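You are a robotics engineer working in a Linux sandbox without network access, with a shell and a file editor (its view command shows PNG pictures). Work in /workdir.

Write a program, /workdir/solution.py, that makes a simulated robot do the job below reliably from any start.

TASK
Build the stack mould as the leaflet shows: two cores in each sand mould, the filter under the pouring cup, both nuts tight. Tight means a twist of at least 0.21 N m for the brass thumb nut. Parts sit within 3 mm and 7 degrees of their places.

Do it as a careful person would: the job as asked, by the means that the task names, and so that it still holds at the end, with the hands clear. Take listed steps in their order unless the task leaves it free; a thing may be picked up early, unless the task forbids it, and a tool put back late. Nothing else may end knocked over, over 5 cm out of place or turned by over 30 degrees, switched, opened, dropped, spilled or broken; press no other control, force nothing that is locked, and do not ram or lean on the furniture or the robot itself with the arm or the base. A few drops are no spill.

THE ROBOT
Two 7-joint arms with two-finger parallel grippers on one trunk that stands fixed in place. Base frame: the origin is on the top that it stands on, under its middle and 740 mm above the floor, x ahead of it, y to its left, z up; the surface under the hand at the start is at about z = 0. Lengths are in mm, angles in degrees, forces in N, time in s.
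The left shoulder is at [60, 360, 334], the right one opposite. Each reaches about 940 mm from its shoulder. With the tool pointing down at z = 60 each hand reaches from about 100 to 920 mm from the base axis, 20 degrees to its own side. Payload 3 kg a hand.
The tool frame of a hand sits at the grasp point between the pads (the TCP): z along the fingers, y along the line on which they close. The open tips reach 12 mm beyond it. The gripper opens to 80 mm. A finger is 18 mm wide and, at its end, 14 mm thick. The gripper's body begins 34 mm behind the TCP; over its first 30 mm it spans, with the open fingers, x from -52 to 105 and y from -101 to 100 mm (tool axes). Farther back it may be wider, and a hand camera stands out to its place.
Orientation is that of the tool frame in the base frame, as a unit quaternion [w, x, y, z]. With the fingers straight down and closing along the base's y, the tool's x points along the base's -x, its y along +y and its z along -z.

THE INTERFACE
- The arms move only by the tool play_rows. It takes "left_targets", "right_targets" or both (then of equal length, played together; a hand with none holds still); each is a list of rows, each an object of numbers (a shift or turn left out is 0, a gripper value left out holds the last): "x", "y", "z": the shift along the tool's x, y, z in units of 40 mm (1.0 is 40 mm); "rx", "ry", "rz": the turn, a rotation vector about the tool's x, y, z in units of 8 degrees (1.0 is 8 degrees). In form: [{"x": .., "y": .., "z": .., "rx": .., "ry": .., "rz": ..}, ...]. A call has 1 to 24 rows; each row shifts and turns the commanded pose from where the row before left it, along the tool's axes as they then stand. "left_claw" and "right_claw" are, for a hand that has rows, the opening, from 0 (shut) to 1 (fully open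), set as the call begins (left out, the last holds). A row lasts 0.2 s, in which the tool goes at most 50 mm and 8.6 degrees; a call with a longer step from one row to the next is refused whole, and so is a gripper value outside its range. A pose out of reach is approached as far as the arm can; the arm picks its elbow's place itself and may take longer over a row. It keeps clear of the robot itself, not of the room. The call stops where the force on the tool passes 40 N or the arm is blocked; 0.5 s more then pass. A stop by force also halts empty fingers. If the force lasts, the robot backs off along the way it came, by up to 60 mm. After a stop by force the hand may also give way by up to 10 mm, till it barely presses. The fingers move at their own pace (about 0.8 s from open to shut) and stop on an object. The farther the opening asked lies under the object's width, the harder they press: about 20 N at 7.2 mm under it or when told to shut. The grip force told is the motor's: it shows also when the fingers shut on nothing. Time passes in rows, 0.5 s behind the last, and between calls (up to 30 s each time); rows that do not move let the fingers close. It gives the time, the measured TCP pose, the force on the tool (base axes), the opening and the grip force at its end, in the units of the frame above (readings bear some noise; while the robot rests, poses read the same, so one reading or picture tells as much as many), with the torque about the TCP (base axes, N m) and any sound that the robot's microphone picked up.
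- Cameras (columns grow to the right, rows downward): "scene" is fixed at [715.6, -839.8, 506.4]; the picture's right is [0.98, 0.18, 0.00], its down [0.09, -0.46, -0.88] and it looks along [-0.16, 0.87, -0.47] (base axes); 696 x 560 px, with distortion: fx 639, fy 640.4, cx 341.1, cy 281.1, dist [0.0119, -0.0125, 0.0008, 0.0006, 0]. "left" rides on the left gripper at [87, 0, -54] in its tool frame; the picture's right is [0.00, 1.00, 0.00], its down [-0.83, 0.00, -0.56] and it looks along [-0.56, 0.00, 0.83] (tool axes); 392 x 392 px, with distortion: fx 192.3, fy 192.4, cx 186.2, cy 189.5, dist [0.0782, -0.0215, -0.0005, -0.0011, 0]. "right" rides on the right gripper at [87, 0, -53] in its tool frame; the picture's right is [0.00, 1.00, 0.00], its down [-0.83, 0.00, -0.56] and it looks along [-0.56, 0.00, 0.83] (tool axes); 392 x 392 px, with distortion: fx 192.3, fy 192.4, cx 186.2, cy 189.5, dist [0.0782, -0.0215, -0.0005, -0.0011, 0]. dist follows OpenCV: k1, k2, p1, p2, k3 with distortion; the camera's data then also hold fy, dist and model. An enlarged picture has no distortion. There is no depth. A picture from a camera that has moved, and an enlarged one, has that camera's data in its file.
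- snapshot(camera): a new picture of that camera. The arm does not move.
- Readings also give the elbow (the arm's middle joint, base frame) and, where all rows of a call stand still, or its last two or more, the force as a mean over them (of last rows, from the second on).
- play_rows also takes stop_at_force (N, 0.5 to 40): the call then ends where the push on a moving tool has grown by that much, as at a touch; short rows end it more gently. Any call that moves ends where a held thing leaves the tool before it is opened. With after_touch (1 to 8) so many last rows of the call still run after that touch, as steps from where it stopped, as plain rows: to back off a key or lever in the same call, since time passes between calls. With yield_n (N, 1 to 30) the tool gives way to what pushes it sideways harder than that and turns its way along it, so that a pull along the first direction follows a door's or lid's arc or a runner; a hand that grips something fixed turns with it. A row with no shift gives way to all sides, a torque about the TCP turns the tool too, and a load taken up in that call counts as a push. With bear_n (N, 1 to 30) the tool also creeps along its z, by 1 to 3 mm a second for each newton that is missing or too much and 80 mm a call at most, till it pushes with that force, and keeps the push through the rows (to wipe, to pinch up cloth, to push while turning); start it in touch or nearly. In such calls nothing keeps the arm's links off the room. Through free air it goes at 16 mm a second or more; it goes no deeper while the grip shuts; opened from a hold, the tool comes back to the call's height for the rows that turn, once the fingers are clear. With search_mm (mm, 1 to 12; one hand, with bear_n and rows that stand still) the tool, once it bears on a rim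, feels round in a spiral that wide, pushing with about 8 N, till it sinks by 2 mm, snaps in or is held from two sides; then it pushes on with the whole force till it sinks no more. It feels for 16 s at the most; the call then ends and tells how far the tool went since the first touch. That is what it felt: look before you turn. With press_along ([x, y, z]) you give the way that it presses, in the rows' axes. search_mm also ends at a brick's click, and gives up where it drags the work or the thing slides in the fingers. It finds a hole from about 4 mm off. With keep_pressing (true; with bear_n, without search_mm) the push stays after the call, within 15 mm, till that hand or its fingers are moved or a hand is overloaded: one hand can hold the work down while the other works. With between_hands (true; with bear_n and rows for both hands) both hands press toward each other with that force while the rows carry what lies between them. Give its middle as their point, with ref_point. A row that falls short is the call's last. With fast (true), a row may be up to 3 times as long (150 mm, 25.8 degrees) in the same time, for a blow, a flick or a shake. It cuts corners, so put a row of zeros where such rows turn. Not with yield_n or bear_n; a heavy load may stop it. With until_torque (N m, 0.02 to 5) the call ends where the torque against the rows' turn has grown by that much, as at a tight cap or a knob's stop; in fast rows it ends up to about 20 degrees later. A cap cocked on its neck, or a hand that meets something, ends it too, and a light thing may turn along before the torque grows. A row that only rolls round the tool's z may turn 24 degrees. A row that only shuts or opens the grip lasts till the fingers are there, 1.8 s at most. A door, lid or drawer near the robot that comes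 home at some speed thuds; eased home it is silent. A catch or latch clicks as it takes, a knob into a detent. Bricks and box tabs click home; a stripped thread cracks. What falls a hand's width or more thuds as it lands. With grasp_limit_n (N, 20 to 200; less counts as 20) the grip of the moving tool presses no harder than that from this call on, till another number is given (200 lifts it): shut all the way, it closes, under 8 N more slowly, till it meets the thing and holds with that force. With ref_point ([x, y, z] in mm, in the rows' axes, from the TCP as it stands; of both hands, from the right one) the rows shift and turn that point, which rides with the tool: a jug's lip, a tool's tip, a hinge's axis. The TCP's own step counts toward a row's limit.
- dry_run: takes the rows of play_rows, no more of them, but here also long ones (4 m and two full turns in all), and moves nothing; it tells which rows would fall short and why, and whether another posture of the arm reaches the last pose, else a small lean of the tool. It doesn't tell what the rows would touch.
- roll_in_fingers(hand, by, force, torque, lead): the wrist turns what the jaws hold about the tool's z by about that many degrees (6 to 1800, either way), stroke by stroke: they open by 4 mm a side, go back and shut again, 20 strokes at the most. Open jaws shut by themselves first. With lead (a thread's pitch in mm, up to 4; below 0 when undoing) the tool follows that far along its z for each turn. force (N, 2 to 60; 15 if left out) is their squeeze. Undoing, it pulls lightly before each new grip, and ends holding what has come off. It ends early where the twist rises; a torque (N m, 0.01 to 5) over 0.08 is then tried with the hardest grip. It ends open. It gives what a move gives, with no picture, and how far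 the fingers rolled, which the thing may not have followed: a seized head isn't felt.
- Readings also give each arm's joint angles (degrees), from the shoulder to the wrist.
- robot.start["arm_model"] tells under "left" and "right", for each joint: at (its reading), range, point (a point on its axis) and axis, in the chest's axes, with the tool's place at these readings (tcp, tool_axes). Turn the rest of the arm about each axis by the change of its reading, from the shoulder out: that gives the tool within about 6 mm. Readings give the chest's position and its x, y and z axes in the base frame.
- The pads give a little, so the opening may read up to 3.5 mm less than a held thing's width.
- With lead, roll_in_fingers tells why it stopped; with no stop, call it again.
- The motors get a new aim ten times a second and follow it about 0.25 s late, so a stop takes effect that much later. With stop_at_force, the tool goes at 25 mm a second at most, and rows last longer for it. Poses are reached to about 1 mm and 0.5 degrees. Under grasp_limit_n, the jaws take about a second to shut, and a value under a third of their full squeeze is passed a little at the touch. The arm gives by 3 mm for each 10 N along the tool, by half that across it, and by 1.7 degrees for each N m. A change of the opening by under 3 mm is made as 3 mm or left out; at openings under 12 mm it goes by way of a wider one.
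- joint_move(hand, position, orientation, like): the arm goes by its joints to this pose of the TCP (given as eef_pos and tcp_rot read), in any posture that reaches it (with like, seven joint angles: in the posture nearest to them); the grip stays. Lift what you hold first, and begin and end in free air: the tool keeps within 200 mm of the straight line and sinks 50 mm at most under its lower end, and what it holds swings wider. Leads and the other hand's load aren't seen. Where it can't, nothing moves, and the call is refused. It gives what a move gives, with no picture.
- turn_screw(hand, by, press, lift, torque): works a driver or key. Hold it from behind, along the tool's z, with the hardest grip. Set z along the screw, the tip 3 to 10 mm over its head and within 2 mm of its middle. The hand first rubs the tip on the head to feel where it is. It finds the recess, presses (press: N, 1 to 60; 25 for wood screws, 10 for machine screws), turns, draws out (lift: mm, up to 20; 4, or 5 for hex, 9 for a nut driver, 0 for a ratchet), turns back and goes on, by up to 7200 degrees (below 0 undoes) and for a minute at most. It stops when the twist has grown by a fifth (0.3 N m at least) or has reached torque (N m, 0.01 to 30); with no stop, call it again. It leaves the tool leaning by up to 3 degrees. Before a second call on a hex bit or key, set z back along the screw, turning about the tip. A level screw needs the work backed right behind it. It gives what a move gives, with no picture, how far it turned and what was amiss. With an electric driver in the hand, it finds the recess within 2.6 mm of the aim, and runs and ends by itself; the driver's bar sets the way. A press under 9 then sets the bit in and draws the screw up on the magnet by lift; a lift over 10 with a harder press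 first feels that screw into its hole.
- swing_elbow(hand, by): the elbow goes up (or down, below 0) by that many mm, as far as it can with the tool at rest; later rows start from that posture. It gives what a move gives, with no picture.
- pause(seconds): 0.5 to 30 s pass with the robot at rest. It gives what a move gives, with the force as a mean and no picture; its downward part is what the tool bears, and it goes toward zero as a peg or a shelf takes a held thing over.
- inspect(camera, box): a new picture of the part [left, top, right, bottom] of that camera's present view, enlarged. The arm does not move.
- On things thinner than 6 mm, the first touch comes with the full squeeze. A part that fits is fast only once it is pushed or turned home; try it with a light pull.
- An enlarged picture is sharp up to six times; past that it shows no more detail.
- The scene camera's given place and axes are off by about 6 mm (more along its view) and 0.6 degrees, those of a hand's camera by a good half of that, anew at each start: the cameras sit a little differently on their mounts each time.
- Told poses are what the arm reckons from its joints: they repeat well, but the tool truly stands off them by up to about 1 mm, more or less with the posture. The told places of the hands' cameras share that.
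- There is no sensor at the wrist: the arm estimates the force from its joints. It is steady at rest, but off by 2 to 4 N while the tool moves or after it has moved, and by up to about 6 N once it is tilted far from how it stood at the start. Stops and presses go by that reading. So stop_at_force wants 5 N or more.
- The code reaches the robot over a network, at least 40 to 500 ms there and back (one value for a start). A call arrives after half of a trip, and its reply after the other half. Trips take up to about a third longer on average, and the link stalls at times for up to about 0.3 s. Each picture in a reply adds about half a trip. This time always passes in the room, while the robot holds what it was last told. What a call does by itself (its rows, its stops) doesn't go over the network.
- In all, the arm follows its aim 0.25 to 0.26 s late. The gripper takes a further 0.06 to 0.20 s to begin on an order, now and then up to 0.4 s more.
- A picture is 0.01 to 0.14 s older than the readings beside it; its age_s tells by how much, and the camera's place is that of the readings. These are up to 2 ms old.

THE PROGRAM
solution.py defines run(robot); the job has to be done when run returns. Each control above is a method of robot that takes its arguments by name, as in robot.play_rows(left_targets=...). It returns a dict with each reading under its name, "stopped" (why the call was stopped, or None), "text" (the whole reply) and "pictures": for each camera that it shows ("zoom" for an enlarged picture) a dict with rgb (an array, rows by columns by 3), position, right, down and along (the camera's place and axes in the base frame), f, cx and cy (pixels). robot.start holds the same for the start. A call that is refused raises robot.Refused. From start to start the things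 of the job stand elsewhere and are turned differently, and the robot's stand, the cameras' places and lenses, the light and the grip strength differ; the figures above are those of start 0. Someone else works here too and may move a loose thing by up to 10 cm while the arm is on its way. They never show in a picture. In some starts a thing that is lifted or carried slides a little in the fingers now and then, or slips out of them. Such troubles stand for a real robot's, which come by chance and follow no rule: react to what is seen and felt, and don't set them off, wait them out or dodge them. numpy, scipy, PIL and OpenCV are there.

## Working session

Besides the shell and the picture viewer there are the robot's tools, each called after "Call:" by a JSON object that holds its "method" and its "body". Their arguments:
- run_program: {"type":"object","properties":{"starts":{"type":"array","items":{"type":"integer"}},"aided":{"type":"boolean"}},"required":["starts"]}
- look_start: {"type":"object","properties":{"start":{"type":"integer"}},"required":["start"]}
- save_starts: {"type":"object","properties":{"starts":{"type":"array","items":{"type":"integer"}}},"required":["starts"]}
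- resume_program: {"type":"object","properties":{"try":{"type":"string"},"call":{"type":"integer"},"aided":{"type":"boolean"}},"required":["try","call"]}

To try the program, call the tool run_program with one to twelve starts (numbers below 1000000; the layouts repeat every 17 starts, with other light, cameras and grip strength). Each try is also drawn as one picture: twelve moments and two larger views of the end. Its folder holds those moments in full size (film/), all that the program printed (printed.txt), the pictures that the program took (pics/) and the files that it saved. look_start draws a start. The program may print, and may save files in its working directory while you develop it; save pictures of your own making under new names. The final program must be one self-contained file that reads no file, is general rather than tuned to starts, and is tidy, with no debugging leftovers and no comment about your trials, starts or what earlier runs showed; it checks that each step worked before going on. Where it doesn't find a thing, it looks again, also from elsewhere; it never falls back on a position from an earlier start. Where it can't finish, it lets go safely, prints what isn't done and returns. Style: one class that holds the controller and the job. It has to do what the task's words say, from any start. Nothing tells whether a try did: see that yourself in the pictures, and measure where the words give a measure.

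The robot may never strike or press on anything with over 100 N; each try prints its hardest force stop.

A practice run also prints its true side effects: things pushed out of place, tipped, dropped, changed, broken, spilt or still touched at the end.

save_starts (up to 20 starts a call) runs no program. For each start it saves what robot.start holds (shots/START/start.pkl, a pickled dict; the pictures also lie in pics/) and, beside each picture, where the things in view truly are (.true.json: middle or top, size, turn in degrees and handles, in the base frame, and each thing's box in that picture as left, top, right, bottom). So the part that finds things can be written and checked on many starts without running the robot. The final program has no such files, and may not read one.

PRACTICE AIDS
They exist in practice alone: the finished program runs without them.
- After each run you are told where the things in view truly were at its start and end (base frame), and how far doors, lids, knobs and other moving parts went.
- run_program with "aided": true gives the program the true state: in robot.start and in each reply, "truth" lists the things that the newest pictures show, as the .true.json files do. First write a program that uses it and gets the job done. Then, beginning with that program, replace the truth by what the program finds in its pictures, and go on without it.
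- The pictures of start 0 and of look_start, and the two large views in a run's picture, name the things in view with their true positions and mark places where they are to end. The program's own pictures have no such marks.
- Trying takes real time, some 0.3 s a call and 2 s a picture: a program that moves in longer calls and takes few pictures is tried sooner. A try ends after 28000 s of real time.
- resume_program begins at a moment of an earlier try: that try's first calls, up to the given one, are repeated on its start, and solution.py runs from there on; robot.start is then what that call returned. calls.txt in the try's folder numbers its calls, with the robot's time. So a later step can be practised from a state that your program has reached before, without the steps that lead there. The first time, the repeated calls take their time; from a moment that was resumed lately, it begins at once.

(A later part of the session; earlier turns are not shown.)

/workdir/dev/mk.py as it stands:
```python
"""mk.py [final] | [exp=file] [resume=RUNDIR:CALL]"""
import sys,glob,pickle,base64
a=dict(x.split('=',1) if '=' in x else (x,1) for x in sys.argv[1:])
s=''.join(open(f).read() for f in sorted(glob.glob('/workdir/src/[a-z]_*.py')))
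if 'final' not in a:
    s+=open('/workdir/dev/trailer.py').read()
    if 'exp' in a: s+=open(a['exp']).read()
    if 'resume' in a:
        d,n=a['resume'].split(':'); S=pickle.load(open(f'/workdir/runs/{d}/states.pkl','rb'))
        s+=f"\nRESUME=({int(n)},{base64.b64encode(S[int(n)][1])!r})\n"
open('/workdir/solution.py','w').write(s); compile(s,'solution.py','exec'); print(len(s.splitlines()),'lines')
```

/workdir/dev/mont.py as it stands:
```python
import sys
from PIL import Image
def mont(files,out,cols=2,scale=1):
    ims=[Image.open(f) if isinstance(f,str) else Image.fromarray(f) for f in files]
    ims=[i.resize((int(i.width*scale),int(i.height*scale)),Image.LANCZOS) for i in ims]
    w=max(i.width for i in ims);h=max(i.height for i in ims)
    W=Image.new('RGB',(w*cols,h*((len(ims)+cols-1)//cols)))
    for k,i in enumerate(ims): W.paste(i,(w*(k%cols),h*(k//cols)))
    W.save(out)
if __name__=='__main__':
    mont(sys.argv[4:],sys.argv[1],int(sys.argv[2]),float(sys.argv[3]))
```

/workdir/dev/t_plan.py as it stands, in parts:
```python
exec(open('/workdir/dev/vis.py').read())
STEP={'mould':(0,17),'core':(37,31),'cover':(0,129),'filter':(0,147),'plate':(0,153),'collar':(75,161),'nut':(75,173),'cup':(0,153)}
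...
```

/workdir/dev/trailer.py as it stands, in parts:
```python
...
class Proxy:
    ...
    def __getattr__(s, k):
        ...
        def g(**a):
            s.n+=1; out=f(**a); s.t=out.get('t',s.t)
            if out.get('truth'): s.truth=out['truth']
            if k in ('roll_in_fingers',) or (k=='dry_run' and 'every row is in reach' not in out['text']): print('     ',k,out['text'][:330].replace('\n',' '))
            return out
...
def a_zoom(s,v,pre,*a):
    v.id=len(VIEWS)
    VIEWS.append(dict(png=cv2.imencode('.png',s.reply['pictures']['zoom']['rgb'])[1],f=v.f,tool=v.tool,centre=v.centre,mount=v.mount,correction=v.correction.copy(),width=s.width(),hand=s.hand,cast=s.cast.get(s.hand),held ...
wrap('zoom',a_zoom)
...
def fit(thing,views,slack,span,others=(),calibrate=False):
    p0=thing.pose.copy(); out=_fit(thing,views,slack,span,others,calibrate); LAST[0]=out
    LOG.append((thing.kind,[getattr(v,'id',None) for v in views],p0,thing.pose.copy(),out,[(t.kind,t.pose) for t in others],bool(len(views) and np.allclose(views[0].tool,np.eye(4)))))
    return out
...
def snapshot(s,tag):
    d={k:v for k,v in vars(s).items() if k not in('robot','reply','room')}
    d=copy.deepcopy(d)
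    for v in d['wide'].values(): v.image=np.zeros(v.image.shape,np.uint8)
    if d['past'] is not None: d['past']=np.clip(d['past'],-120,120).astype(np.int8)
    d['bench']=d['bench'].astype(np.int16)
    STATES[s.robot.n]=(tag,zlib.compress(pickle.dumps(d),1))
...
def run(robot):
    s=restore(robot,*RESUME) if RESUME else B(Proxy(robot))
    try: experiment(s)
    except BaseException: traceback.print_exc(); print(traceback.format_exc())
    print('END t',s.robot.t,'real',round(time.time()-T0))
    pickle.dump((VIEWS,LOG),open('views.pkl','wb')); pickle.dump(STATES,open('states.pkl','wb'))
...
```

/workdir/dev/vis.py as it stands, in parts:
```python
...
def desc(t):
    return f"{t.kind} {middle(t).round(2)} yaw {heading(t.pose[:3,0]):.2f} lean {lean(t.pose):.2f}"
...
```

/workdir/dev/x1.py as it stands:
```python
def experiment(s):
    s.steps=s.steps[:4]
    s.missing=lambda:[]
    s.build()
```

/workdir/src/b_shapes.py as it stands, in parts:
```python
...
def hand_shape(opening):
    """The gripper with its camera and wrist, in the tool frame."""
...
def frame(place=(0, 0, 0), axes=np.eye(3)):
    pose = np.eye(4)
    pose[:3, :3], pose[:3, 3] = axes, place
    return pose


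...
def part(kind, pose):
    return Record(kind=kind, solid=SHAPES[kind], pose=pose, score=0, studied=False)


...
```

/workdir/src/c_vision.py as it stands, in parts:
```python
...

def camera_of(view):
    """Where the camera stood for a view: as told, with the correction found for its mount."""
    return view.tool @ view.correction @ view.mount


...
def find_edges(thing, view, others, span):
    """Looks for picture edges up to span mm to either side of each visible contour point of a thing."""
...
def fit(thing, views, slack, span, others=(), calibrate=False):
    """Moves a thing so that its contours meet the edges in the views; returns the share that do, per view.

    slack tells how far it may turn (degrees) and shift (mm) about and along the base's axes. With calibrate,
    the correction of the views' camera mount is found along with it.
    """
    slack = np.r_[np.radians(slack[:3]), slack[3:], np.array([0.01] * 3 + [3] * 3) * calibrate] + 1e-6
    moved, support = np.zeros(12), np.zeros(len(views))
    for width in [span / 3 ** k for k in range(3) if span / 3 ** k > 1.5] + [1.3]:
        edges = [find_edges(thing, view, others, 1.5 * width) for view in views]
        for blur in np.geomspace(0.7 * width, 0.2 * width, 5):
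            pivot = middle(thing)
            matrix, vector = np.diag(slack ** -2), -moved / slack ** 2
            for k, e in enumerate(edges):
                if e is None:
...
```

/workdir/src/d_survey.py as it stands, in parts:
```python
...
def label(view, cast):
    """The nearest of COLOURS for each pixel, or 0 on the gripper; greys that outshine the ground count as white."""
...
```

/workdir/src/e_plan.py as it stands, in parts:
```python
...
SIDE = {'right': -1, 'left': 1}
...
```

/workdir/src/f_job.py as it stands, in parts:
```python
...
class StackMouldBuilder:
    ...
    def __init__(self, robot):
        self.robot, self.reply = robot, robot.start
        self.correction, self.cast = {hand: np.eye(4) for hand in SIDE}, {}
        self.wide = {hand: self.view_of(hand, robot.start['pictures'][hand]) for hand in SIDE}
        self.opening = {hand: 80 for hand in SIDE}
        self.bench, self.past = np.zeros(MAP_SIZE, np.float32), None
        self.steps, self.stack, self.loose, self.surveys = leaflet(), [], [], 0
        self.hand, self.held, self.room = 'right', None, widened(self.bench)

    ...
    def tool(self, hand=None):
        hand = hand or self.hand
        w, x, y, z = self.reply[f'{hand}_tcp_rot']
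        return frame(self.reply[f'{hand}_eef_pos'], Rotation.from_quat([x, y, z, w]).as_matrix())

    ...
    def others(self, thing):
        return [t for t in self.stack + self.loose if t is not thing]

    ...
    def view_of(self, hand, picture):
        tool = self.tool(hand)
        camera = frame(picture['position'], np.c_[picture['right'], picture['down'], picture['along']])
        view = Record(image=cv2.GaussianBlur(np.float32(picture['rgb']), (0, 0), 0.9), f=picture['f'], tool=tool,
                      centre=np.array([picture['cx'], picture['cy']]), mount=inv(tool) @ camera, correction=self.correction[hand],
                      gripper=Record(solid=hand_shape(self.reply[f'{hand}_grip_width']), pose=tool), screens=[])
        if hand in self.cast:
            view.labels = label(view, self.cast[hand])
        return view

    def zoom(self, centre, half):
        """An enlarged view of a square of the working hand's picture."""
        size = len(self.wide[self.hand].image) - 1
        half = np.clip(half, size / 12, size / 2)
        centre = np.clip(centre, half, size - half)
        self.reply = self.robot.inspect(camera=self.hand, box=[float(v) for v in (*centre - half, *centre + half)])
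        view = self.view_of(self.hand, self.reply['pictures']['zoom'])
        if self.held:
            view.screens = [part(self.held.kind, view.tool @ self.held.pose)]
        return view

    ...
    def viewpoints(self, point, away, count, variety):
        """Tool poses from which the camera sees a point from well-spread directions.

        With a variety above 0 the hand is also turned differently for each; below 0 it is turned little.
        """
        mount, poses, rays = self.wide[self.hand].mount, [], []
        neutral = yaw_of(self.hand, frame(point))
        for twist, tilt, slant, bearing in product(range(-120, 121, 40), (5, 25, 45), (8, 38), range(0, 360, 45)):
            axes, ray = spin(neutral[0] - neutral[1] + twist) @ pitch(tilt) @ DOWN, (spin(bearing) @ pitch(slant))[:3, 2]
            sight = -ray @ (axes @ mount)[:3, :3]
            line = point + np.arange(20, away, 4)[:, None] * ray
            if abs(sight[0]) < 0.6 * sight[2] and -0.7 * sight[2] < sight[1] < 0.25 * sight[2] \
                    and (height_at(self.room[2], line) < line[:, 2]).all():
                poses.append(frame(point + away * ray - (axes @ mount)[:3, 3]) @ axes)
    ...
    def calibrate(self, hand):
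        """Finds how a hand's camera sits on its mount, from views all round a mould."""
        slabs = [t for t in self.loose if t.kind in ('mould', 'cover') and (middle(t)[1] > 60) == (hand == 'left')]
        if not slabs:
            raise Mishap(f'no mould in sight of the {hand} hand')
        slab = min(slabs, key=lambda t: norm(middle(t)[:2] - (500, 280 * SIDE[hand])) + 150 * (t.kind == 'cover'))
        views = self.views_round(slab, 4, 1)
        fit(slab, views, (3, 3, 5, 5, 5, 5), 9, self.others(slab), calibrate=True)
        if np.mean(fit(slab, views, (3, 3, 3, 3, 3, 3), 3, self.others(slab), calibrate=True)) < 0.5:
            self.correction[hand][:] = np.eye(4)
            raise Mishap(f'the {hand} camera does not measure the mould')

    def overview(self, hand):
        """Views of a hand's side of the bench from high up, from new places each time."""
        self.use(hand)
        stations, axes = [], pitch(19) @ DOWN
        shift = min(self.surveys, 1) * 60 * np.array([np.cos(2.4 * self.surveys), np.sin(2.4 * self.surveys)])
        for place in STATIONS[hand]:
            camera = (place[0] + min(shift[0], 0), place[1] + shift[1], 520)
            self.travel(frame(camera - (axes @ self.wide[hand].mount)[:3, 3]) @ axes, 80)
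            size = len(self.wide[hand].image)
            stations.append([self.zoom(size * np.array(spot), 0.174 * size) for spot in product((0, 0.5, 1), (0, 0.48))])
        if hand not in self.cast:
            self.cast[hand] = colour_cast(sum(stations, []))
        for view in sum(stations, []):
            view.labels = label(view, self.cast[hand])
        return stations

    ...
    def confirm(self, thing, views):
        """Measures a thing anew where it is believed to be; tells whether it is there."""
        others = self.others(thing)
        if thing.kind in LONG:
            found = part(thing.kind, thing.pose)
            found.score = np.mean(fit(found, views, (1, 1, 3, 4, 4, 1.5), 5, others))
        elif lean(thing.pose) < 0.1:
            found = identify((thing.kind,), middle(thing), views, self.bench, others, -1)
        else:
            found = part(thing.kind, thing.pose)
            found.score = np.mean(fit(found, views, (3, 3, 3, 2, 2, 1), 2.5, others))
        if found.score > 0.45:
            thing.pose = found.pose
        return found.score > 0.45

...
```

Call:
{"method": "run_program", "body": {"starts": [37], "aided": true}}

```text
start 37: the program ran to its end; ended at 3 s after 2 calls; force stops 0; side effects: none; picture: runs/017_start37/film.png
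truly, at the start (base frame, mm): mould stack base middle [451.0, 49.0, 97.0], turned 162.0 degrees; sand mould middle [440.0, -352.0, 24.0], turned 166.0 degrees; white core middle [627.0, -320.0, 22.0], turned 146.0 degrees; white core middle [626.0, -242.0, 22.0], turned 174.0 degrees; sand mould middle [465.0, -240.0, 24.0], turned -180.0 degrees; white core middle [636.0, -282.0, 22.0], turned -67.0 degrees; white core middle [587.0, -405.0, 12.0], turned -54.0 degrees; sand mould middle [422.0, -151.0, 24.0], turned -166.0 degrees; white core middle [595.0, -210.0, 22.0], turned 90.0 degrees; white core middle [671.0, -269.0, 22.0], turned -115.0 degrees; sand mould middle [455.0, 221.0, 24.0], turned -177.0 degrees; white core middle [650.0, -93.0, 12.0], turned -6.0 degrees; white core middle [641.0, -132.0, 22.0], turned 38.0 degrees; brown cover mould middle [450.0, 309.0, 22.0], turned -177.0 degrees; foam filter middle [585.0, 215.0, 19.0], turned 93.0 degrees; blue clamp plate middle [446.0, 396.0, 24.0], turned -177.0 degrees
truly, at the end (base frame, mm): mould stack base middle [451.0, 49.0, 97.0], turned 162.0 degrees; sand mould middle [440.0, -352.0, 24.0], turned 166.0 degrees; white core middle [627.0, -320.0, 22.0], turned 146.0 degrees; white core middle [626.0, -242.0, 22.0], turned 174.0 degrees; sand mould middle [465.0, -240.0, 24.0], turned -180.0 degrees; white core middle [636.0, -282.0, 22.0], turned -67.0 degrees; white core middle [587.0, -405.0, 12.0], turned -54.0 degrees; sand mould middle [422.0, -151.0, 24.0], turned -166.0 degrees; white core middle [595.0, -210.0, 22.0], turned 90.0 degrees; white core middle [671.0, -269.0, 22.0], turned -115.0 degrees; sand mould middle [455.0, 221.0, 24.0], turned -177.0 degrees; white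 core middle [650.0, -93.0, 12.0], turned -6.0 degrees; white core middle [641.0, -132.0, 22.0], turned 38.0 degrees; brown cover mould middle [450.0, 309.0, 22.0], turned -177.0 degrees; foam filter middle [585.0, 215.0, 19.0], turned 93.0 degrees; blue clamp plate middle [446.0, 396.0, 24.0], turned -177.0 degrees
29.1  441.6] e[-0.   0.4  0.2] r0.2 F[ 2. -0.  1.] w79.9 g0.1  
Traceback (most recent call last):
  File "solution.py", line 1378, in run
    try: experiment(s)
         ~~~~~~~~~~^^^
  File "solution.py", line 1387, in experiment
    s.build()
    ~~~~~~~^^
  File "solution.py", line 1279, in build
    self.survey()
    ~~~~~~~~~~~^^
  File "solution.py", line 1317, in g
    try: out=f(self,*a,**k)
             ~^^^^^^^^^^^^^
  File "solution.py", line 1004, in survey
    stations = self.overview(self.hand) + self.overview('left' if self.hand == 'right' else 'right')
               ~~~~~~~~~~~~~^^^^^^^^^^^
  File "solution.py", line 990, in overview
    stations.append([self.zoom(size * np.array(spot), 0.174 * size) for spot in product((0, 0.5, 1), (0, 0.48))])
                     ~~~~~~~~~^^^^^^^^^^^^^^^^^^^^^^^^^^^^^^^^^^^^^
  File "solution.py", line 1317, in g
    try: out=f(self,*a,**k)
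             ~^^^^^^^^^^^^^
  File "solution.py", line 895, in zoom
    view = self.view_of(self.hand, self.reply['pictures']['zoom'])
  File "solution.py", line 880, in view_of
    tool = self.tool(hand)
  File "solution.py", line 807, in tool
    w, x, y, z = self.reply[f'{hand}_tcp_rot']
                 ~~~~~~~~~~^^^^^^^^^^^^^^^^^^^
KeyError: 'right_tcp_rot'
Traceback (most recent call last):
  File "solution.py", line 1378, in run
    try: experiment(s)
         ~~~~~~~~~~^^^
  File "solution.py", line 1387, in experiment
    s.build()
    ~~~~~~~^^
  File "solution.py", line 1279, in build
    self.survey()
    ~~~~~~~~~~~^^
  File "solution.py", line 1317, in g
    try: out=f(self,*a,**k)
             ~^^^^^^^^^^^^^
  File "solution.py", line 1004, in survey
    stations = self.overview(self.hand) + self.overview('left' if self.hand == 'right' else 'right')
               ~~~~~~~~~~~~~^^^^^^^^^^^
  File "solution.py", line 990, in overview
    stations.append([self.zoom(size * np.array(spot), 0.174 * size) for spot in product((0, 0.5, 1), (0, 0.48))])
                     ~~~~~~~~~^^^^^^^^^^^^^^^^^^^^^^^^^^^^^^^^^^^^^
  File "solution.py", line 1317, in g
    try: out=f(self,*a,**k)
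             ~^^^^^^^^^^^^^
  File "solution.py", line 895, in zoom
    view = self.view_of(self.hand, self.reply['pictures']['zoom'])
  File "solution.py", line 880, in view_of
    tool = self.tool(hand)
  File "solution.py", line 807, in tool
    w, x, y, z = self.reply[f'{hand}_tcp_rot']
                 ~~~~~~~~~~^^^^^^^^^^^^^^^^^^^
KeyError: 'right_tcp_rot'

END t 2.7 real 3
```

```bash
cd /workdir; python - <<'EOF'
s=open('src/f_job.py').read()
s=s.replace("""        self.wide = {hand: self.view_of(hand, robot.start['pictures'][hand]) for hand in SIDE}
""","""        self.mount = {hand: inv(self.tool(hand)) @ told_camera(robot.start['pictures'][hand]) for hand in SIDE}
        self.wide = {hand: self.view_of(hand, robot.start['pictures'][hand]) for hand in SIDE}
""")
s=s.replace("""        tool = self.tool(hand)
        camera = frame(picture['position'], np.c_[picture['right'], picture['down'], picture['along']])
""","""        tool = told_camera(picture) @ inv(self.mount[hand])
""").replace("mount=inv(tool) @ camera, correction","mount=self.mount[hand], correction")
s=s.replace("""        self.reply = self.robot.inspect(camera=self.hand, box=[float(v) for v in (*centre - half, *centre + half)])
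        view = self.view_of(self.hand, self.reply['pictures']['zoom'])""","""        box = [float(v) for v in (*centre - half, *centre + half)]
        view = self.view_of(self.hand, self.robot.inspect(camera=self.hand, box=box)['pictures']['zoom'])""")
s=s.replace("self.wide[self.hand].mount","self.mount[self.hand]").replace("self.wide[hand].mount","self.mount[hand]")
open('src/f_job.py','w').write(s)
s=open('src/c_vision.py').read()
s=s.replace('''def camera_of(view):''','''def told_camera(picture):
    axes = Rotation.from_matrix(np.c_[picture['right'], picture['down'], picture['along']])
    return frame(picture['position'], axes.as_matrix())


def camera_of(view):''')
open('src/c_vision.py','w').write(s)
s=open('dev/trailer.py').read()
s=s.replace("            if out.get('truth')","            if k=='inspect': s.pic=out['pictures']['zoom']\n            if out.get('truth')").replace("s.reply['pictures']['zoom']['rgb']","s.robot.pic['rgb']").replace("traceback.print_exc(); print(traceback.format_exc())","print(traceback.format_exc()[-900:])")
open('dev/trailer.py','w').write(s)
EOF
cat runs/017_start37/calls.txt; cat runs/017_start37/pics/*zoom*.json | head -c 600; wc -l src/*; python dev/mk.py exp=dev/x1.py
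```

```text
1 2.7 s play_rows
2 2.8 s inspect
{"position": [229.9, -229.3, 520.0], "right": [-0.0008, 1.0, -0.0021], "down": [0.9651, 0.0014, 0.262], "along": [0.262, -0.0018, -0.9651], "f": 583.4, "cx": 534.5, "cy": 544.1, "age_s": 0.032}   17 src/a_head.py
  181 src/b_shapes.py
   87 src/c_vision.py
  274 src/d_survey.py
  210 src/e_plan.py
  529 src/f_job.py
 1298 total
1393 lines
```

Call:
{"method": "run_program", "body": {"starts": [37], "aided": true}}

```text
start 37: the program ran to its end; ended at 62 s after 55 calls; force stops 0; side effects: none; picture: runs/018_start37/film.png
truly, at the start (base frame, mm): mould stack base middle [451.0, 49.0, 97.0], turned 162.0 degrees; sand mould middle [440.0, -352.0, 24.0], turned 166.0 degrees; white core middle [627.0, -320.0, 22.0], turned 146.0 degrees; white core middle [626.0, -242.0, 22.0], turned 174.0 degrees; sand mould middle [465.0, -240.0, 24.0], turned -180.0 degrees; white core middle [636.0, -282.0, 22.0], turned -67.0 degrees; white core middle [587.0, -405.0, 12.0], turned -54.0 degrees; sand mould middle [422.0, -151.0, 24.0], turned -166.0 degrees; white core middle [595.0, -210.0, 22.0], turned 90.0 degrees; white core middle [671.0, -269.0, 22.0], turned -115.0 degrees; sand mould middle [455.0, 221.0, 24.0], turned -177.0 degrees; white core middle [650.0, -93.0, 12.0], turned -6.0 degrees; white core middle [641.0, -132.0, 22.0], turned 38.0 degrees; brown cover mould middle [450.0, 309.0, 22.0], turned -177.0 degrees; foam filter middle [585.0, 215.0, 19.0], turned 93.0 degrees; blue clamp plate middle [446.0, 396.0, 24.0], turned -177.0 degrees
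truly, at the end (base frame, mm): mould stack base middle [451.0, 49.0, 97.0], turned 162.0 degrees; sand mould middle [440.0, -352.0, 24.0], turned 166.0 degrees; white core middle [627.0, -320.0, 22.0], turned 146.0 degrees; white core middle [626.0, -242.0, 22.0], turned 174.0 degrees; sand mould middle [465.0, -240.0, 24.0], turned -180.0 degrees; white core middle [636.0, -282.0, 22.0], turned -67.0 degrees; white core middle [587.0, -405.0, 12.0], turned -54.0 degrees; sand mould middle [422.0, -151.0, 24.0], turned -166.0 degrees; white core middle [595.0, -210.0, 22.0], turned 90.0 degrees; white core middle [671.0, -269.0, 22.0], turned -115.0 degrees; sand mould middle [455.0, 221.0, 24.0], turned -177.0 degrees; white core middle [650.0, -93.0, 12.0], turned -6.0 degrees; white core middle [641.0, -132.0, 22.0], turned 38.0 degrees; brown cover mould middle [450.0, 309.0, 22.0], turned -177.0 degrees; foam filter middle [585.0, 215.0, 19.0], turned 93.0 degrees; blue clamp plate middle [446.0, 396.0, 24.0], turned -177.0 degrees
 
   calib left [-6.76  1.27  8.24] [0.16 0.1  0.74] [0.77 0.74 0.77 0.7 ]
      #43 t47 l n12 [399.2 470.3 328.5] e[-0.8  0.3 -1.5] r0.3 F[ 1. -1.  0.] w79.9 g0.0  
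      #48 t52 r n12 [ 505.  -184.2  123.4] e[ 1.1 -0.7 -1. ] r0.4 F[1. 1. 0.] w79.9 g0.0  
      #50 t55 r n13 [ 577.3 -141.5   85.3] e[-0.1 -0.4  0.7] r0.3 F[ 2. -1. -1.] w79.9 g0.0  
      #52 t58 r n9 [ 500.5 -303.3  125.1] e[ 0.3 -0.3  0.7] r0.3 F[-0.  1. -1.] w79.9 g0.1  
      #54 t62 r n16 [ 508.8 -246.   124.4] e[ 0.2  0.5 -0. ] r0.2 F[-0. -0. -0.] w79.9 g0.1  
   calib right [ -0.52   0.42 -11.23] [-0.3   0.03  0.22] [0.83 0.72 0.79 0.8 ]
     base [449.5  47.1  97. ] yaw 162.6 lean 0.0 s0.55
     plate [446.5 395.7  26. ] yaw 2.6 lean 0.5 s0.76
     mould [ 438.3 -353.1   25.6] yaw 165.8 lean 0.7 s0.73
     cover [450.5 307.7  22.8] yaw 2.9 lean 1.2 s0.71
     mould [ 463.7 -242.    25.3] yaw -0.2 lean 3.5 s0.71
     mould [454.6 219.1  25.1] yaw 2.6 lean 1.1 s0.64
     mould [ 421.  -151.3   25. ] yaw 13.2 lean 3.0 s0.58
     filter [585.1 213.6  19.2] yaw -0.0 lean 0.0 s0.58
     cup [653.  296.1  36.2] yaw -0.0 lean 0.0 s0.62
     core [ 585.1 -407.3   12. ] yaw -0.0 lean 0.0 s0.74
     core [ 594.1 -211.7   22. ] yaw -0.0 lean 0.0 s0.68
     core [ 625.1 -244.    22. ] yaw 0.0 lean 0.0 s0.67
     core [ 625.6 -322.4   22. ] yaw -0.0 lean 0.0 s0.72
     core [ 634.9 -284.4   22. ] yaw -0.0 lean 0.0 s0.71
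     core [ 670.2 -271.3   22. ] yaw -0.0 lean 0.0 s0.68
     collar [564.5 428.4  16.1] yaw -0.0 lean 0.0 s0.64
  SURVEY missing [] t 61.9
STEP 17 mould 0 call 55 t 62 real 87

    try: experiment(s)
         ~~~~~~~~~~^^^
  File "solution.py", line 1393, in experiment
    s.build()
    ~~~~~~~^^
  File "solution.py", line 1288, in build
    if self.attempt(self.steps[0]):
       ~~~~~~~~~~~~^^^^^^^^^^^^^^^
  File "solution.py", line 1322, in g
    pre=before(self,*a,**k) if before else None
        ~~~~~~^^^^^^^^^^^^^
  File "solution.py", line 1369, in b_attempt
    print(f'STEP {21-len(s.steps)} {st.kind} {st.x} call {s.robot.n} t {s.robot.t:.0f} real {time.time()-T0:.0f}'); snapshot(s,st.kind)
                                                                                                                    ~~~~~~~~^^^^^^^^^^^
  File "solution.py", line 1366, in snapshot
    STATES[s.robot.n]=(tag,zlib.compress(pickle.dumps(d),1))
                                         ~~~~~~~~~~~~^^^
AttributeError: Can't get local object 'experiment.<locals>.<lambda>'

END t 61.9 real 87
```

```bash
cd /workdir; head -24 runs/018_start37/printed.txt; cat >> dev/vis.py <<'EOF'
def load(run):
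    V,L=pickle.load(open(glob.glob(f'/workdir/runs/{run}*')[0]+'/views.pkl','rb'))
    def view(i,corr=None,intool=False):
        d=V[i]; rgb=cv2.imdecode(d['png'],1)
        v=Record(rgb=rgb,image=cv2.GaussianBlur(np.float32(rgb),(0,0),0.9),f=d['f'],tool=d['tool'],centre=d['centre'],mount=d['mount'],correction=d['correction'].copy() if corr is None else corr,
            gripper=Record(solid=hand_shape(d['width']),pose=d['tool']),screens=[part(d['held'][0],d['tool']@d['held'][1])] if d['held'] else [],id=i,truth=d['truth'],hand=d['hand'])
        if d['cast'] is not None: v.labels=label(v,d['cast'])
        if intool: v.tool=np.eye(4); v.screens=[]; v.gripper=Record(solid=v.gripper.solid,pose=np.eye(4))
        return v
    return view,L,V
EOF
cat > dev/show.py <<'EOF'
"""show.py RUN ids... : last fit(s) drawn on each view"""
exec(open('/workdir/dev/vis.py').read())
view,L,V=load(sys.argv[1]); ims=[]
for i in sys.argv[2:]:
    raw=i.endswith('r'); i=int(i.rstrip('r')); v=view(i); last={}
    for l in L:
        if i in l[1]: last[(l[0],l[6])]=l
    T=[(part(k,(v.tool if it else np.eye(4))@l[3]),[part(*o) for o in l[5]],it) for (k,it),l in last.items()] if not raw else []
    im=cv2.resize(v.rgb,None,fx=1.25,fy=1.25,interpolation=cv2.INTER_CUBIC)
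    for t,oth,it in T:
        w=view(i)
        if it: w.screens=[]
        e=find_edges(t,w,oth,1.)
        if e is None: continue
        s=(e.strength*np.exp(-0.5*(e.where/np.maximum(0.26*e.scale,0.7)[:,None])**2)).sum(1)
        for u,k in zip(e.pixels,s): cv2.circle(im,tuple(np.int32(((u+0.5)*1.25-0.5)*16)),16,(0,255,0) if k>0.4 else (255,0,0),-1,cv2.LINE_AA,4)
    cv2.putText(im,str(i),(5,22),0,0.7,(255,255,0),2); ims.append(im)
mont(ims,'/tmp/m.png',min(4,len(ims)),1)
EOF
python dev/show.py 018 24 25 26 27 28 29 30 31
```

```text
      #1 t3 r n10 [ 296.7 -229.3  441.7] e[-0.1  0.2  0.3] r0.2 F[ 1. -0.  0.] w79.9 g0.1  
      #8 t7 r n10 [ 606.9 -170.3  439.5] e[ 0.1 -0.8 -1.9] r0.2 F[0. 0. 1.] w79.9 g0.1  
      #15 t11 r n12 [ 399.1 -469.2  330.5] e[-0.9  0.8  0.5] r0.2 F[-0. -1. -0.] w79.9 g0.0  
      #16 t13 l n5 [483.5 330.4 441.1] e[-0.4  0.3  0.1] r0.3 F[-1.  0.  1.] w79.9 g0.1  
      #23 t17 l n7 [694.5 289.8 441.3] e[ 0.6 -0.3  0.3] r0.1 F[ 1. -0. -1.] w79.9 g0.1  
      #35 t33 l n25 [502.7 222.5 131.7] e[-0.2 -1.3  0.1] r0.4 F[ 0. -1.  1.] w79.9 g0.0  
      #37 t37 l n17 [485.8 275.9 131.3] e[ 0.3  0.4 -0.3] r0.4 F[-1. -1.  1.] w79.9 g0.1  
      #39 t41 l n13 [566.1 315.9  94.2] e[-0.7 -0.3  0.4] r0.3 F[-1.  2. -1.] w79.9 g0.1  
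      #41 t44 l n9 [497.9 150.8 132.1] e[0.1 0.1 0.5] r0.2 F[ 0. -0.  0.] w79.9 g0.1  
   calib left [-6.76  1.27  8.24] [0.16 0.1  0.74] [0.77 0.74 0.77 0.7 ]
      #43 t47 l n12 [399.2 470.3 328.5] e[-0.8  0.3 -1.5] r0.3 F[ 1. -1.  0.] w79.9 g0.0  
      #48 t52 r n12 [ 505.  -184.2  123.4] e[ 1.1 -0.7 -1. ] r0.4 F[1. 1. 0.] w79.9 g0.0  
      #50 t55 r n13 [ 577.3 -141.5   85.3] e[-0.1 -0.4  0.7] r0.3 F[ 2. -1. -1.] w79.9 g0.0  
      #52 t58 r n9 [ 500.5 -303.3  125.1] e[ 0.3 -0.3  0.7] r0.3 F[-0.  1. -1.] w79.9 g0.1  
      #54 t62 r n16 [ 508.8 -246.   124.4] e[ 0.2  0.5 -0. ] r0.2 F[-0. -0. -0.] w79.9 g0.1  
   calib right [ -0.52   0.42 -11.23] [-0.3   0.03  0.22] [0.83 0.72 0.79 0.8 ]
     base [449.5  47.1  97. ] yaw 162.6 lean 0.0 s0.55
     plate [446.5 395.7  26. ] yaw 2.6 lean 0.5 s0.76
     mould [ 438.3 -353.1   25.6] yaw 165.8 lean 0.7 s0.73
     cover [450.5 307.7  22.8] yaw 2.9 lean 1.2 s0.71
     mould [ 463.7 -242.    25.3] yaw -0.2 lean 3.5 s0.71
     mould [454.6 219.1  25.1] yaw 2.6 lean 1.1 s0.64
     mould [ 421.  -151.3   25. ] yaw 13.2 lean 3.0 s0.58
     filter [585.1 213.6  19.2] yaw -0.0 lean 0.0 s0.58
```

View /tmp/m.png

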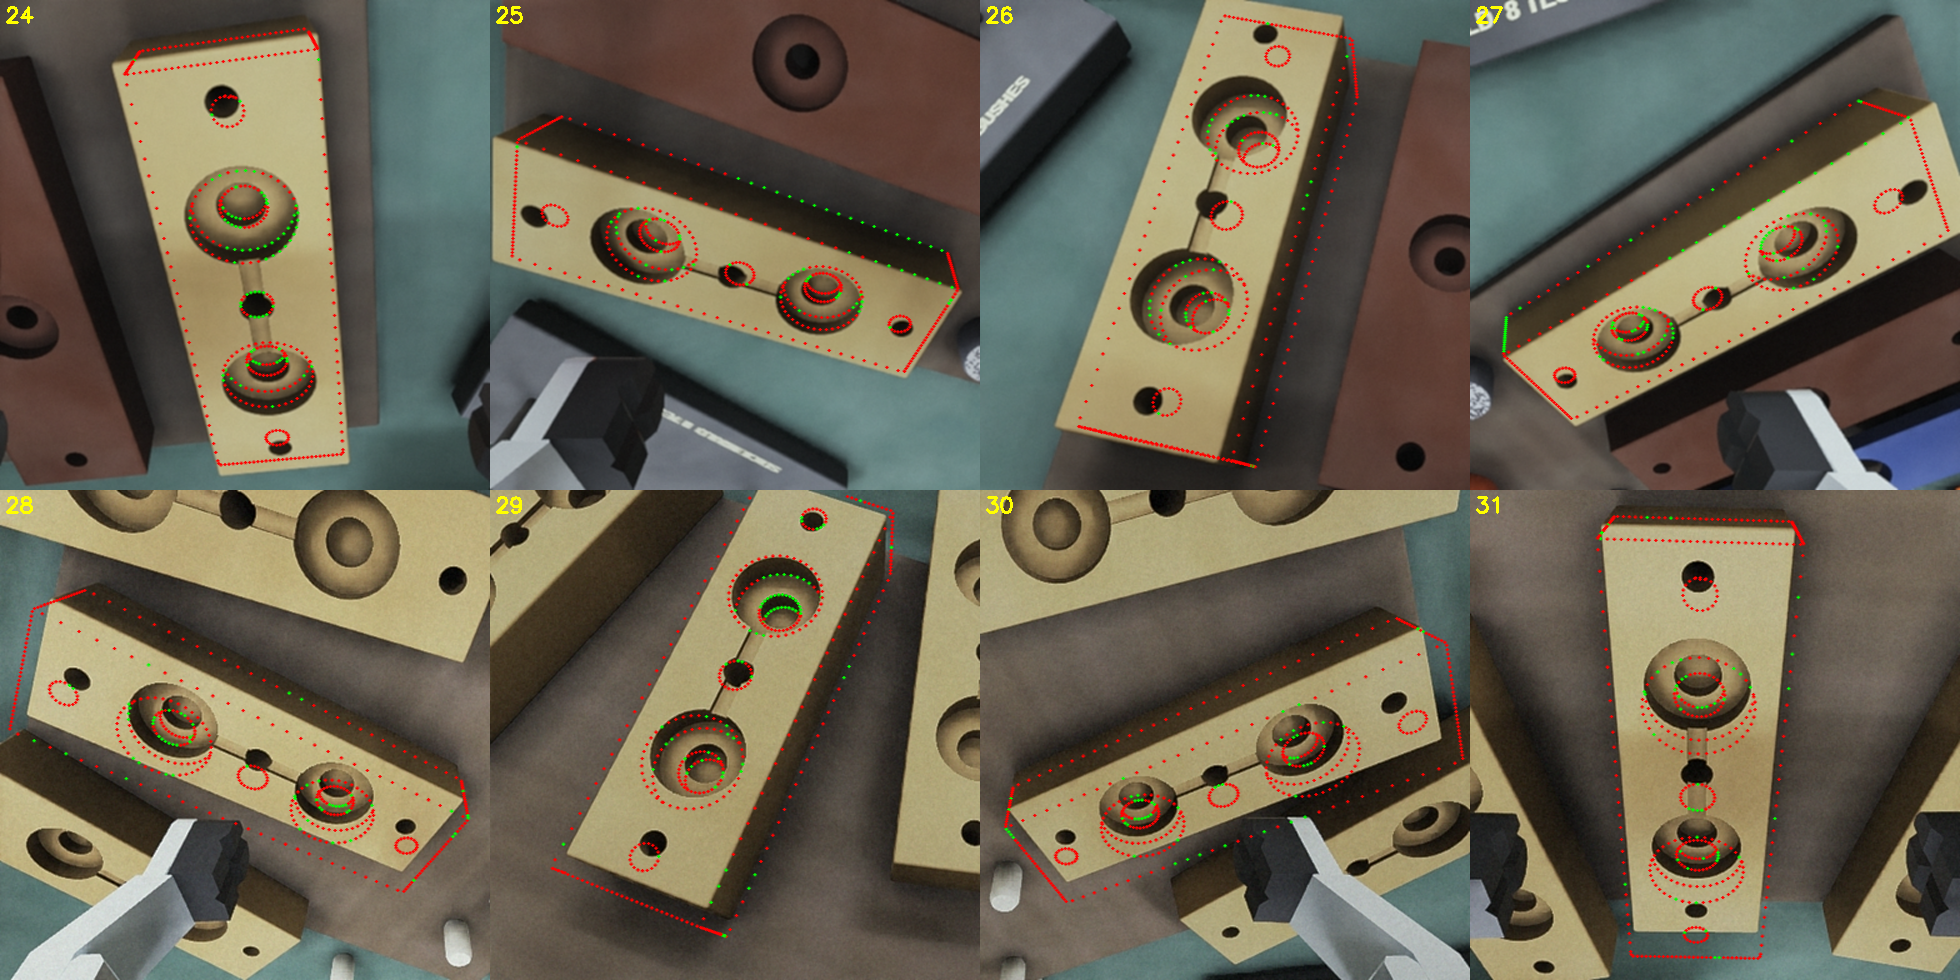

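```bash
cd /workdir; python - <<'EOF'
s=open('dev/trailer.py').read()
s=s.replace("if k not in('robot','reply','room')}","if k not in('robot','reply','room') and not callable(v)}")
open('dev/trailer.py','w').write(s)
s=open('src/f_job.py').read()
s=s.replace("fit(found, views, (1, 1, 3, 4, 4, 1.5), 5, others)","fit(found, views, (3, 3, 3, 4, 4, 2), 5, others)")
s=s.replace("fit(slab, views, (3, 3, 5, 5, 5, 5), 9, self.others(slab), calibrate=True)","fit(slab, views, (3, 3, 5, 5, 5, 5), 13, self.others(slab), calibrate=True)")
open('src/f_job.py','w').write(s)
s=open('src/c_vision.py').read()
s=s.replace("np.array([0.01] * 3 + [3] * 3)","np.array([0.01] * 3 + [5] * 3)")
open('src/c_vision.py','w').write(s)
EOF
python - <<'EOF'
exec(open('/workdir/dev/vis.py').read())
view,L,V=load('018')
for ids in ([24,25,26,27],[28,29,30,31]):
    l=[l for l in L if l[1]==ids][0]
    for span,off in ((9,0),(13,0),(13,6),(13,-6),(18,6),(18,-6)):
        c=frame((off,off*0.7,-off)); vs=[view(i,c) for i in ids]; m=part('mould',l[2])
        fit(m,vs,(3,3,5,5,5,5),span,calibrate=True); s=fit(m,vs,(3,3,3,3,3,3),3,calibrate=True)
        print(span,off,c[:3,3].round(2),np.degrees(Rotation.from_matrix(c[:3,:3]).as_rotvec()).round(2),s.round(2),desc(m))
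EOF
python dev/mk.py exp=dev/x1.py
```

```text
9 0 [-6.76  1.27  8.24] [0.16 0.1  0.74] [0.77 0.75 0.77 0.7 ] mould [454.71 220.67  26.3 ] yaw 2.46 lean 0.23
13 0 [-6.76  1.27  8.24] [0.16 0.1  0.74] [0.77 0.74 0.77 0.7 ] mould [454.71 220.67  26.3 ] yaw 2.46 lean 0.23
13 6 [-6.76  1.21  8.23] [0.13 0.1  0.72] [0.77 0.74 0.77 0.7 ] mould [454.72 220.68  26.31] yaw 2.46 lean 0.22
13 -6 [-6.76  1.27  8.24] [0.16 0.1  0.74] [0.77 0.75 0.77 0.7 ] mould [454.71 220.67  26.3 ] yaw 2.46 lean 0.23
18 6 [-6.76  1.27  8.24] [0.16 0.1  0.74] [0.77 0.75 0.77 0.7 ] mould [454.71 220.67  26.3 ] yaw 2.46 lean 0.23
18 -6 [-6.76  1.27  8.24] [0.16 0.1  0.74] [0.77 0.75 0.77 0.7 ] mould [454.71 220.67  26.3 ] yaw 2.46 lean 0.23
9 0 [ -0.52   0.42 -11.23] [-0.3   0.03  0.22] [0.83 0.72 0.79 0.8 ] mould [ 464.31 -240.4    24.97] yaw -0.29 lean 0.24
13 0 [ -0.52   0.42 -11.23] [-0.3   0.03  0.23] [0.83 0.72 0.79 0.8 ] mould [ 464.31 -240.4    24.97] yaw -0.29 lean 0.24
13 6 [ -0.52   0.42 -11.23] [-0.3   0.03  0.22] [0.83 0.72 0.79 0.8 ] mould [ 464.31 -240.4    24.97] yaw -0.29 lean 0.24
13 -6 [ -0.69   0.75 -10.83] [-0.15  0.02  0.32] [0.82 0.74 0.57 0.77] mould [ 464.23 -240.49   24.67] yaw -0.27 lean 0.43
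18 6 [ -0.52   0.42 -11.23] [-0.3   0.03  0.22] [0.83 0.72 0.79 0.8 ] mould [ 464.31 -240.4    24.97] yaw -0.29 lean 0.24
18 -6 [ -0.52   0.44 -11.22] [-0.29  0.03  0.23] [0.83 0.73 0.79 0.8 ] mould [ 464.31 -240.4    24.97] yaw -0.28 lean 0.25
1393 lines
```

Call:
{"method": "run_program", "body": {"starts": [37], "aided": true}}

```text
start 37: the program ran to its end; ended at 344 s after 279 calls; force stops 0; side effects: none; picture: runs/019_start37/film.png
truly, at the start (base frame, mm): mould stack base middle [451.0, 49.0, 97.0], turned 162.0 degrees; sand mould middle [440.0, -352.0, 24.0], turned 166.0 degrees; white core middle [627.0, -320.0, 22.0], turned 146.0 degrees; white core middle [626.0, -242.0, 22.0], turned 174.0 degrees; sand mould middle [465.0, -240.0, 24.0], turned -180.0 degrees; white core middle [636.0, -282.0, 22.0], turned -67.0 degrees; white core middle [587.0, -405.0, 12.0], turned -54.0 degrees; sand mould middle [422.0, -151.0, 24.0], turned -166.0 degrees; white core middle [595.0, -210.0, 22.0], turned 90.0 degrees; white core middle [671.0, -269.0, 22.0], turned -115.0 degrees; sand mould middle [455.0, 221.0, 24.0], turned -177.0 degrees; white core middle [650.0, -93.0, 12.0], turned -6.0 degrees; white core middle [641.0, -132.0, 22.0], turned 38.0 degrees; brown cover mould middle [450.0, 309.0, 22.0], turned -177.0 degrees; foam filter middle [585.0, 215.0, 19.0], turned 93.0 degrees; blue clamp plate middle [446.0, 396.0, 24.0], turned -177.0 degrees
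truly, at the end (base frame, mm): mould stack base middle [432.0, 50.0, 97.0], turned 162.0 degrees; sand mould middle [440.0, -352.0, 24.0], turned 166.0 degrees; white core middle [627.0, -320.0, 22.0], turned 146.0 degrees; white core middle [626.0, -242.0, 22.0], turned 174.0 degrees; sand mould middle [465.0, -240.0, 24.0], turned -180.0 degrees; white core middle [636.0, -282.0, 22.0], turned -67.0 degrees; white core middle [587.0, -405.0, 12.0], turned -54.0 degrees; sand mould middle [422.0, -151.0, 24.0], turned -166.0 degrees; white core middle [595.0, -210.0, 22.0], turned 90.0 degrees; white core middle [671.0, -269.0, 22.0], turned -115.0 degrees; sand mould middle [432.0, 50.0, 31.0], turned 162.0 degrees; white core middle [650.0, -93.0, 12.0], turned -6.0 degrees; white core middle [641.0, -132.0, 22.0], turned 38.0 degrees; brown cover mould middle [450.0, 309.0, 22.0], turned -177.0 degrees; foam filter middle [585.0, 215.0, 19.0], turned 93.0 degrees; blue clamp plate middle [446.0, 396.0, 24.0], turned -177.0 degrees
 w79.4 g0.1  
     mould [ 438.7 -354.    25.7] yaw 165.7 lean 0.4 s0.82
     mould [ 463.8 -242.3   25.4] yaw -0.2 lean 2.4 s0.77
     mould [ 420.8 -152.6   25.2] yaw 13.5 lean 0.5 s0.77
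     plate [446.1 395.2  24.3] yaw 2.7 lean 2.7 s0.77
     cover [449.8 307.1  22.3] yaw 2.7 lean 0.9 s0.73
     mould [434.8  51.5  24.5] yaw 160.8 lean 1.2 s0.73
     core [ 586.  -408.2   12. ] yaw -0.0 lean 0.0 s0.74
     core [ 594.2 -212.4   22. ] yaw -0.0 lean 0.0 s0.64
     core [ 626.3 -323.    22. ] yaw -0.0 lean 0.0 s0.67
     core [ 625.5 -244.4   22. ] yaw 0.0 lean 0.0 s0.67
     core [ 635.5 -285.    22. ] yaw 0.0 lean 0.0 s0.67
     core [ 640.5 -133.8   22. ] yaw 0.0 lean 0.0 s0.67
     core [ 670.7 -271.9   22. ] yaw 0.0 lean 0.0 s0.66
     collar [574.8 358.3  16.1] yaw -0.0 lean 0.0 s0.62
  SURVEY missing [] t 293.1
Trying again: the base is not found
      #250 t312 l n8 [455.3 277.1 440.7] e[-0.9  0.3 -0.3] r0.2 F[-1.  1. -0.] w79.4 g0.0  
      #257 t315 l n7 [667.2 237.  441.1] e[1.  0.2 0.1] r0.2 F[-1.  0.  0.] w79.4 g0.1  
      #264 t320 l n12 [398.7 469.6 331.6] e[-1.3 -0.4  1.6] r0.4 F[ 0. -0.  1.] w79.4 g0.1  
      #265 t322 r n9 [ 269.3 -283.3  441. ] e[ 0.1 -0.5 -0.4] r0.6 F[-1.  1. -1.] w79.9 g0.2  
      #272 t327 r n10 [ 579.1 -220.6  440.6] e[-0.1  2.2 -0.8] r0.3 F[-0.  0.  0.] w79.9 g0.2  
     mould [ 463.9 -241.7   25. ] yaw -0.1 lean 0.4 s0.87
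     mould [ 438.6 -353.8   25.4] yaw 165.9 lean 0.2 s0.81
     cover [450.8 307.6  22.1] yaw 2.5 lean 1.2 s0.68
     plate [447.  395.7  24.4] yaw 2.5 lean 0.4 s0.65
     mould [ 420.6 -152.2   26.2] yaw 13.7 lean 3.0 s0.62
     mould [432.4  53.5  24.7] yaw 160.7 lean 1.5 s0.49
     nut [618.5 426.3  17.3] yaw -0.0 lean 0.0 s0.54
     nut [632.4 360.6  17.4] yaw 0.0 lean 0.0 s0.48
     filter [585.1 213.3  19.2] yaw -0.0 lean 0.0 s0.62
     core [ 594.4 -211.7   22. ] yaw -0.0 lean 0.0 s0.65
     collar [565.1 427.9  16. ] yaw -0.0 lean 0.0 s0.68
     collar [576.2 358.   16.1] yaw -0.0 lean 0.0 s0.66
     core [ 585.9 -407.8   12. ] yaw 0.0 lean 0.0 s0.71
     core [ 626.4 -322.7   22. ] yaw -0.0 lean 0.0 s0.67
     core [ 625.5 -244.    22. ] yaw -0.0 lean 0.0 s0.66
     core [ 635.5 -284.4   22. ] yaw 0.0 lean 0.0 s0.71
     core [ 670.9 -271.3   22. ] yaw 0.0 lean 0.0 s0.70
  SURVEY missing [] t 326.6
Trying again: the base is not found
      #279 t344 r n11 [ 400.  -470.2  329.1] e[ 0.  -0.2 -0.9] r0.3 F[-0.  0. -0.] w79.9 g0.2  
Not done: mould, core, core, mould
END t 344.3 real 477
```

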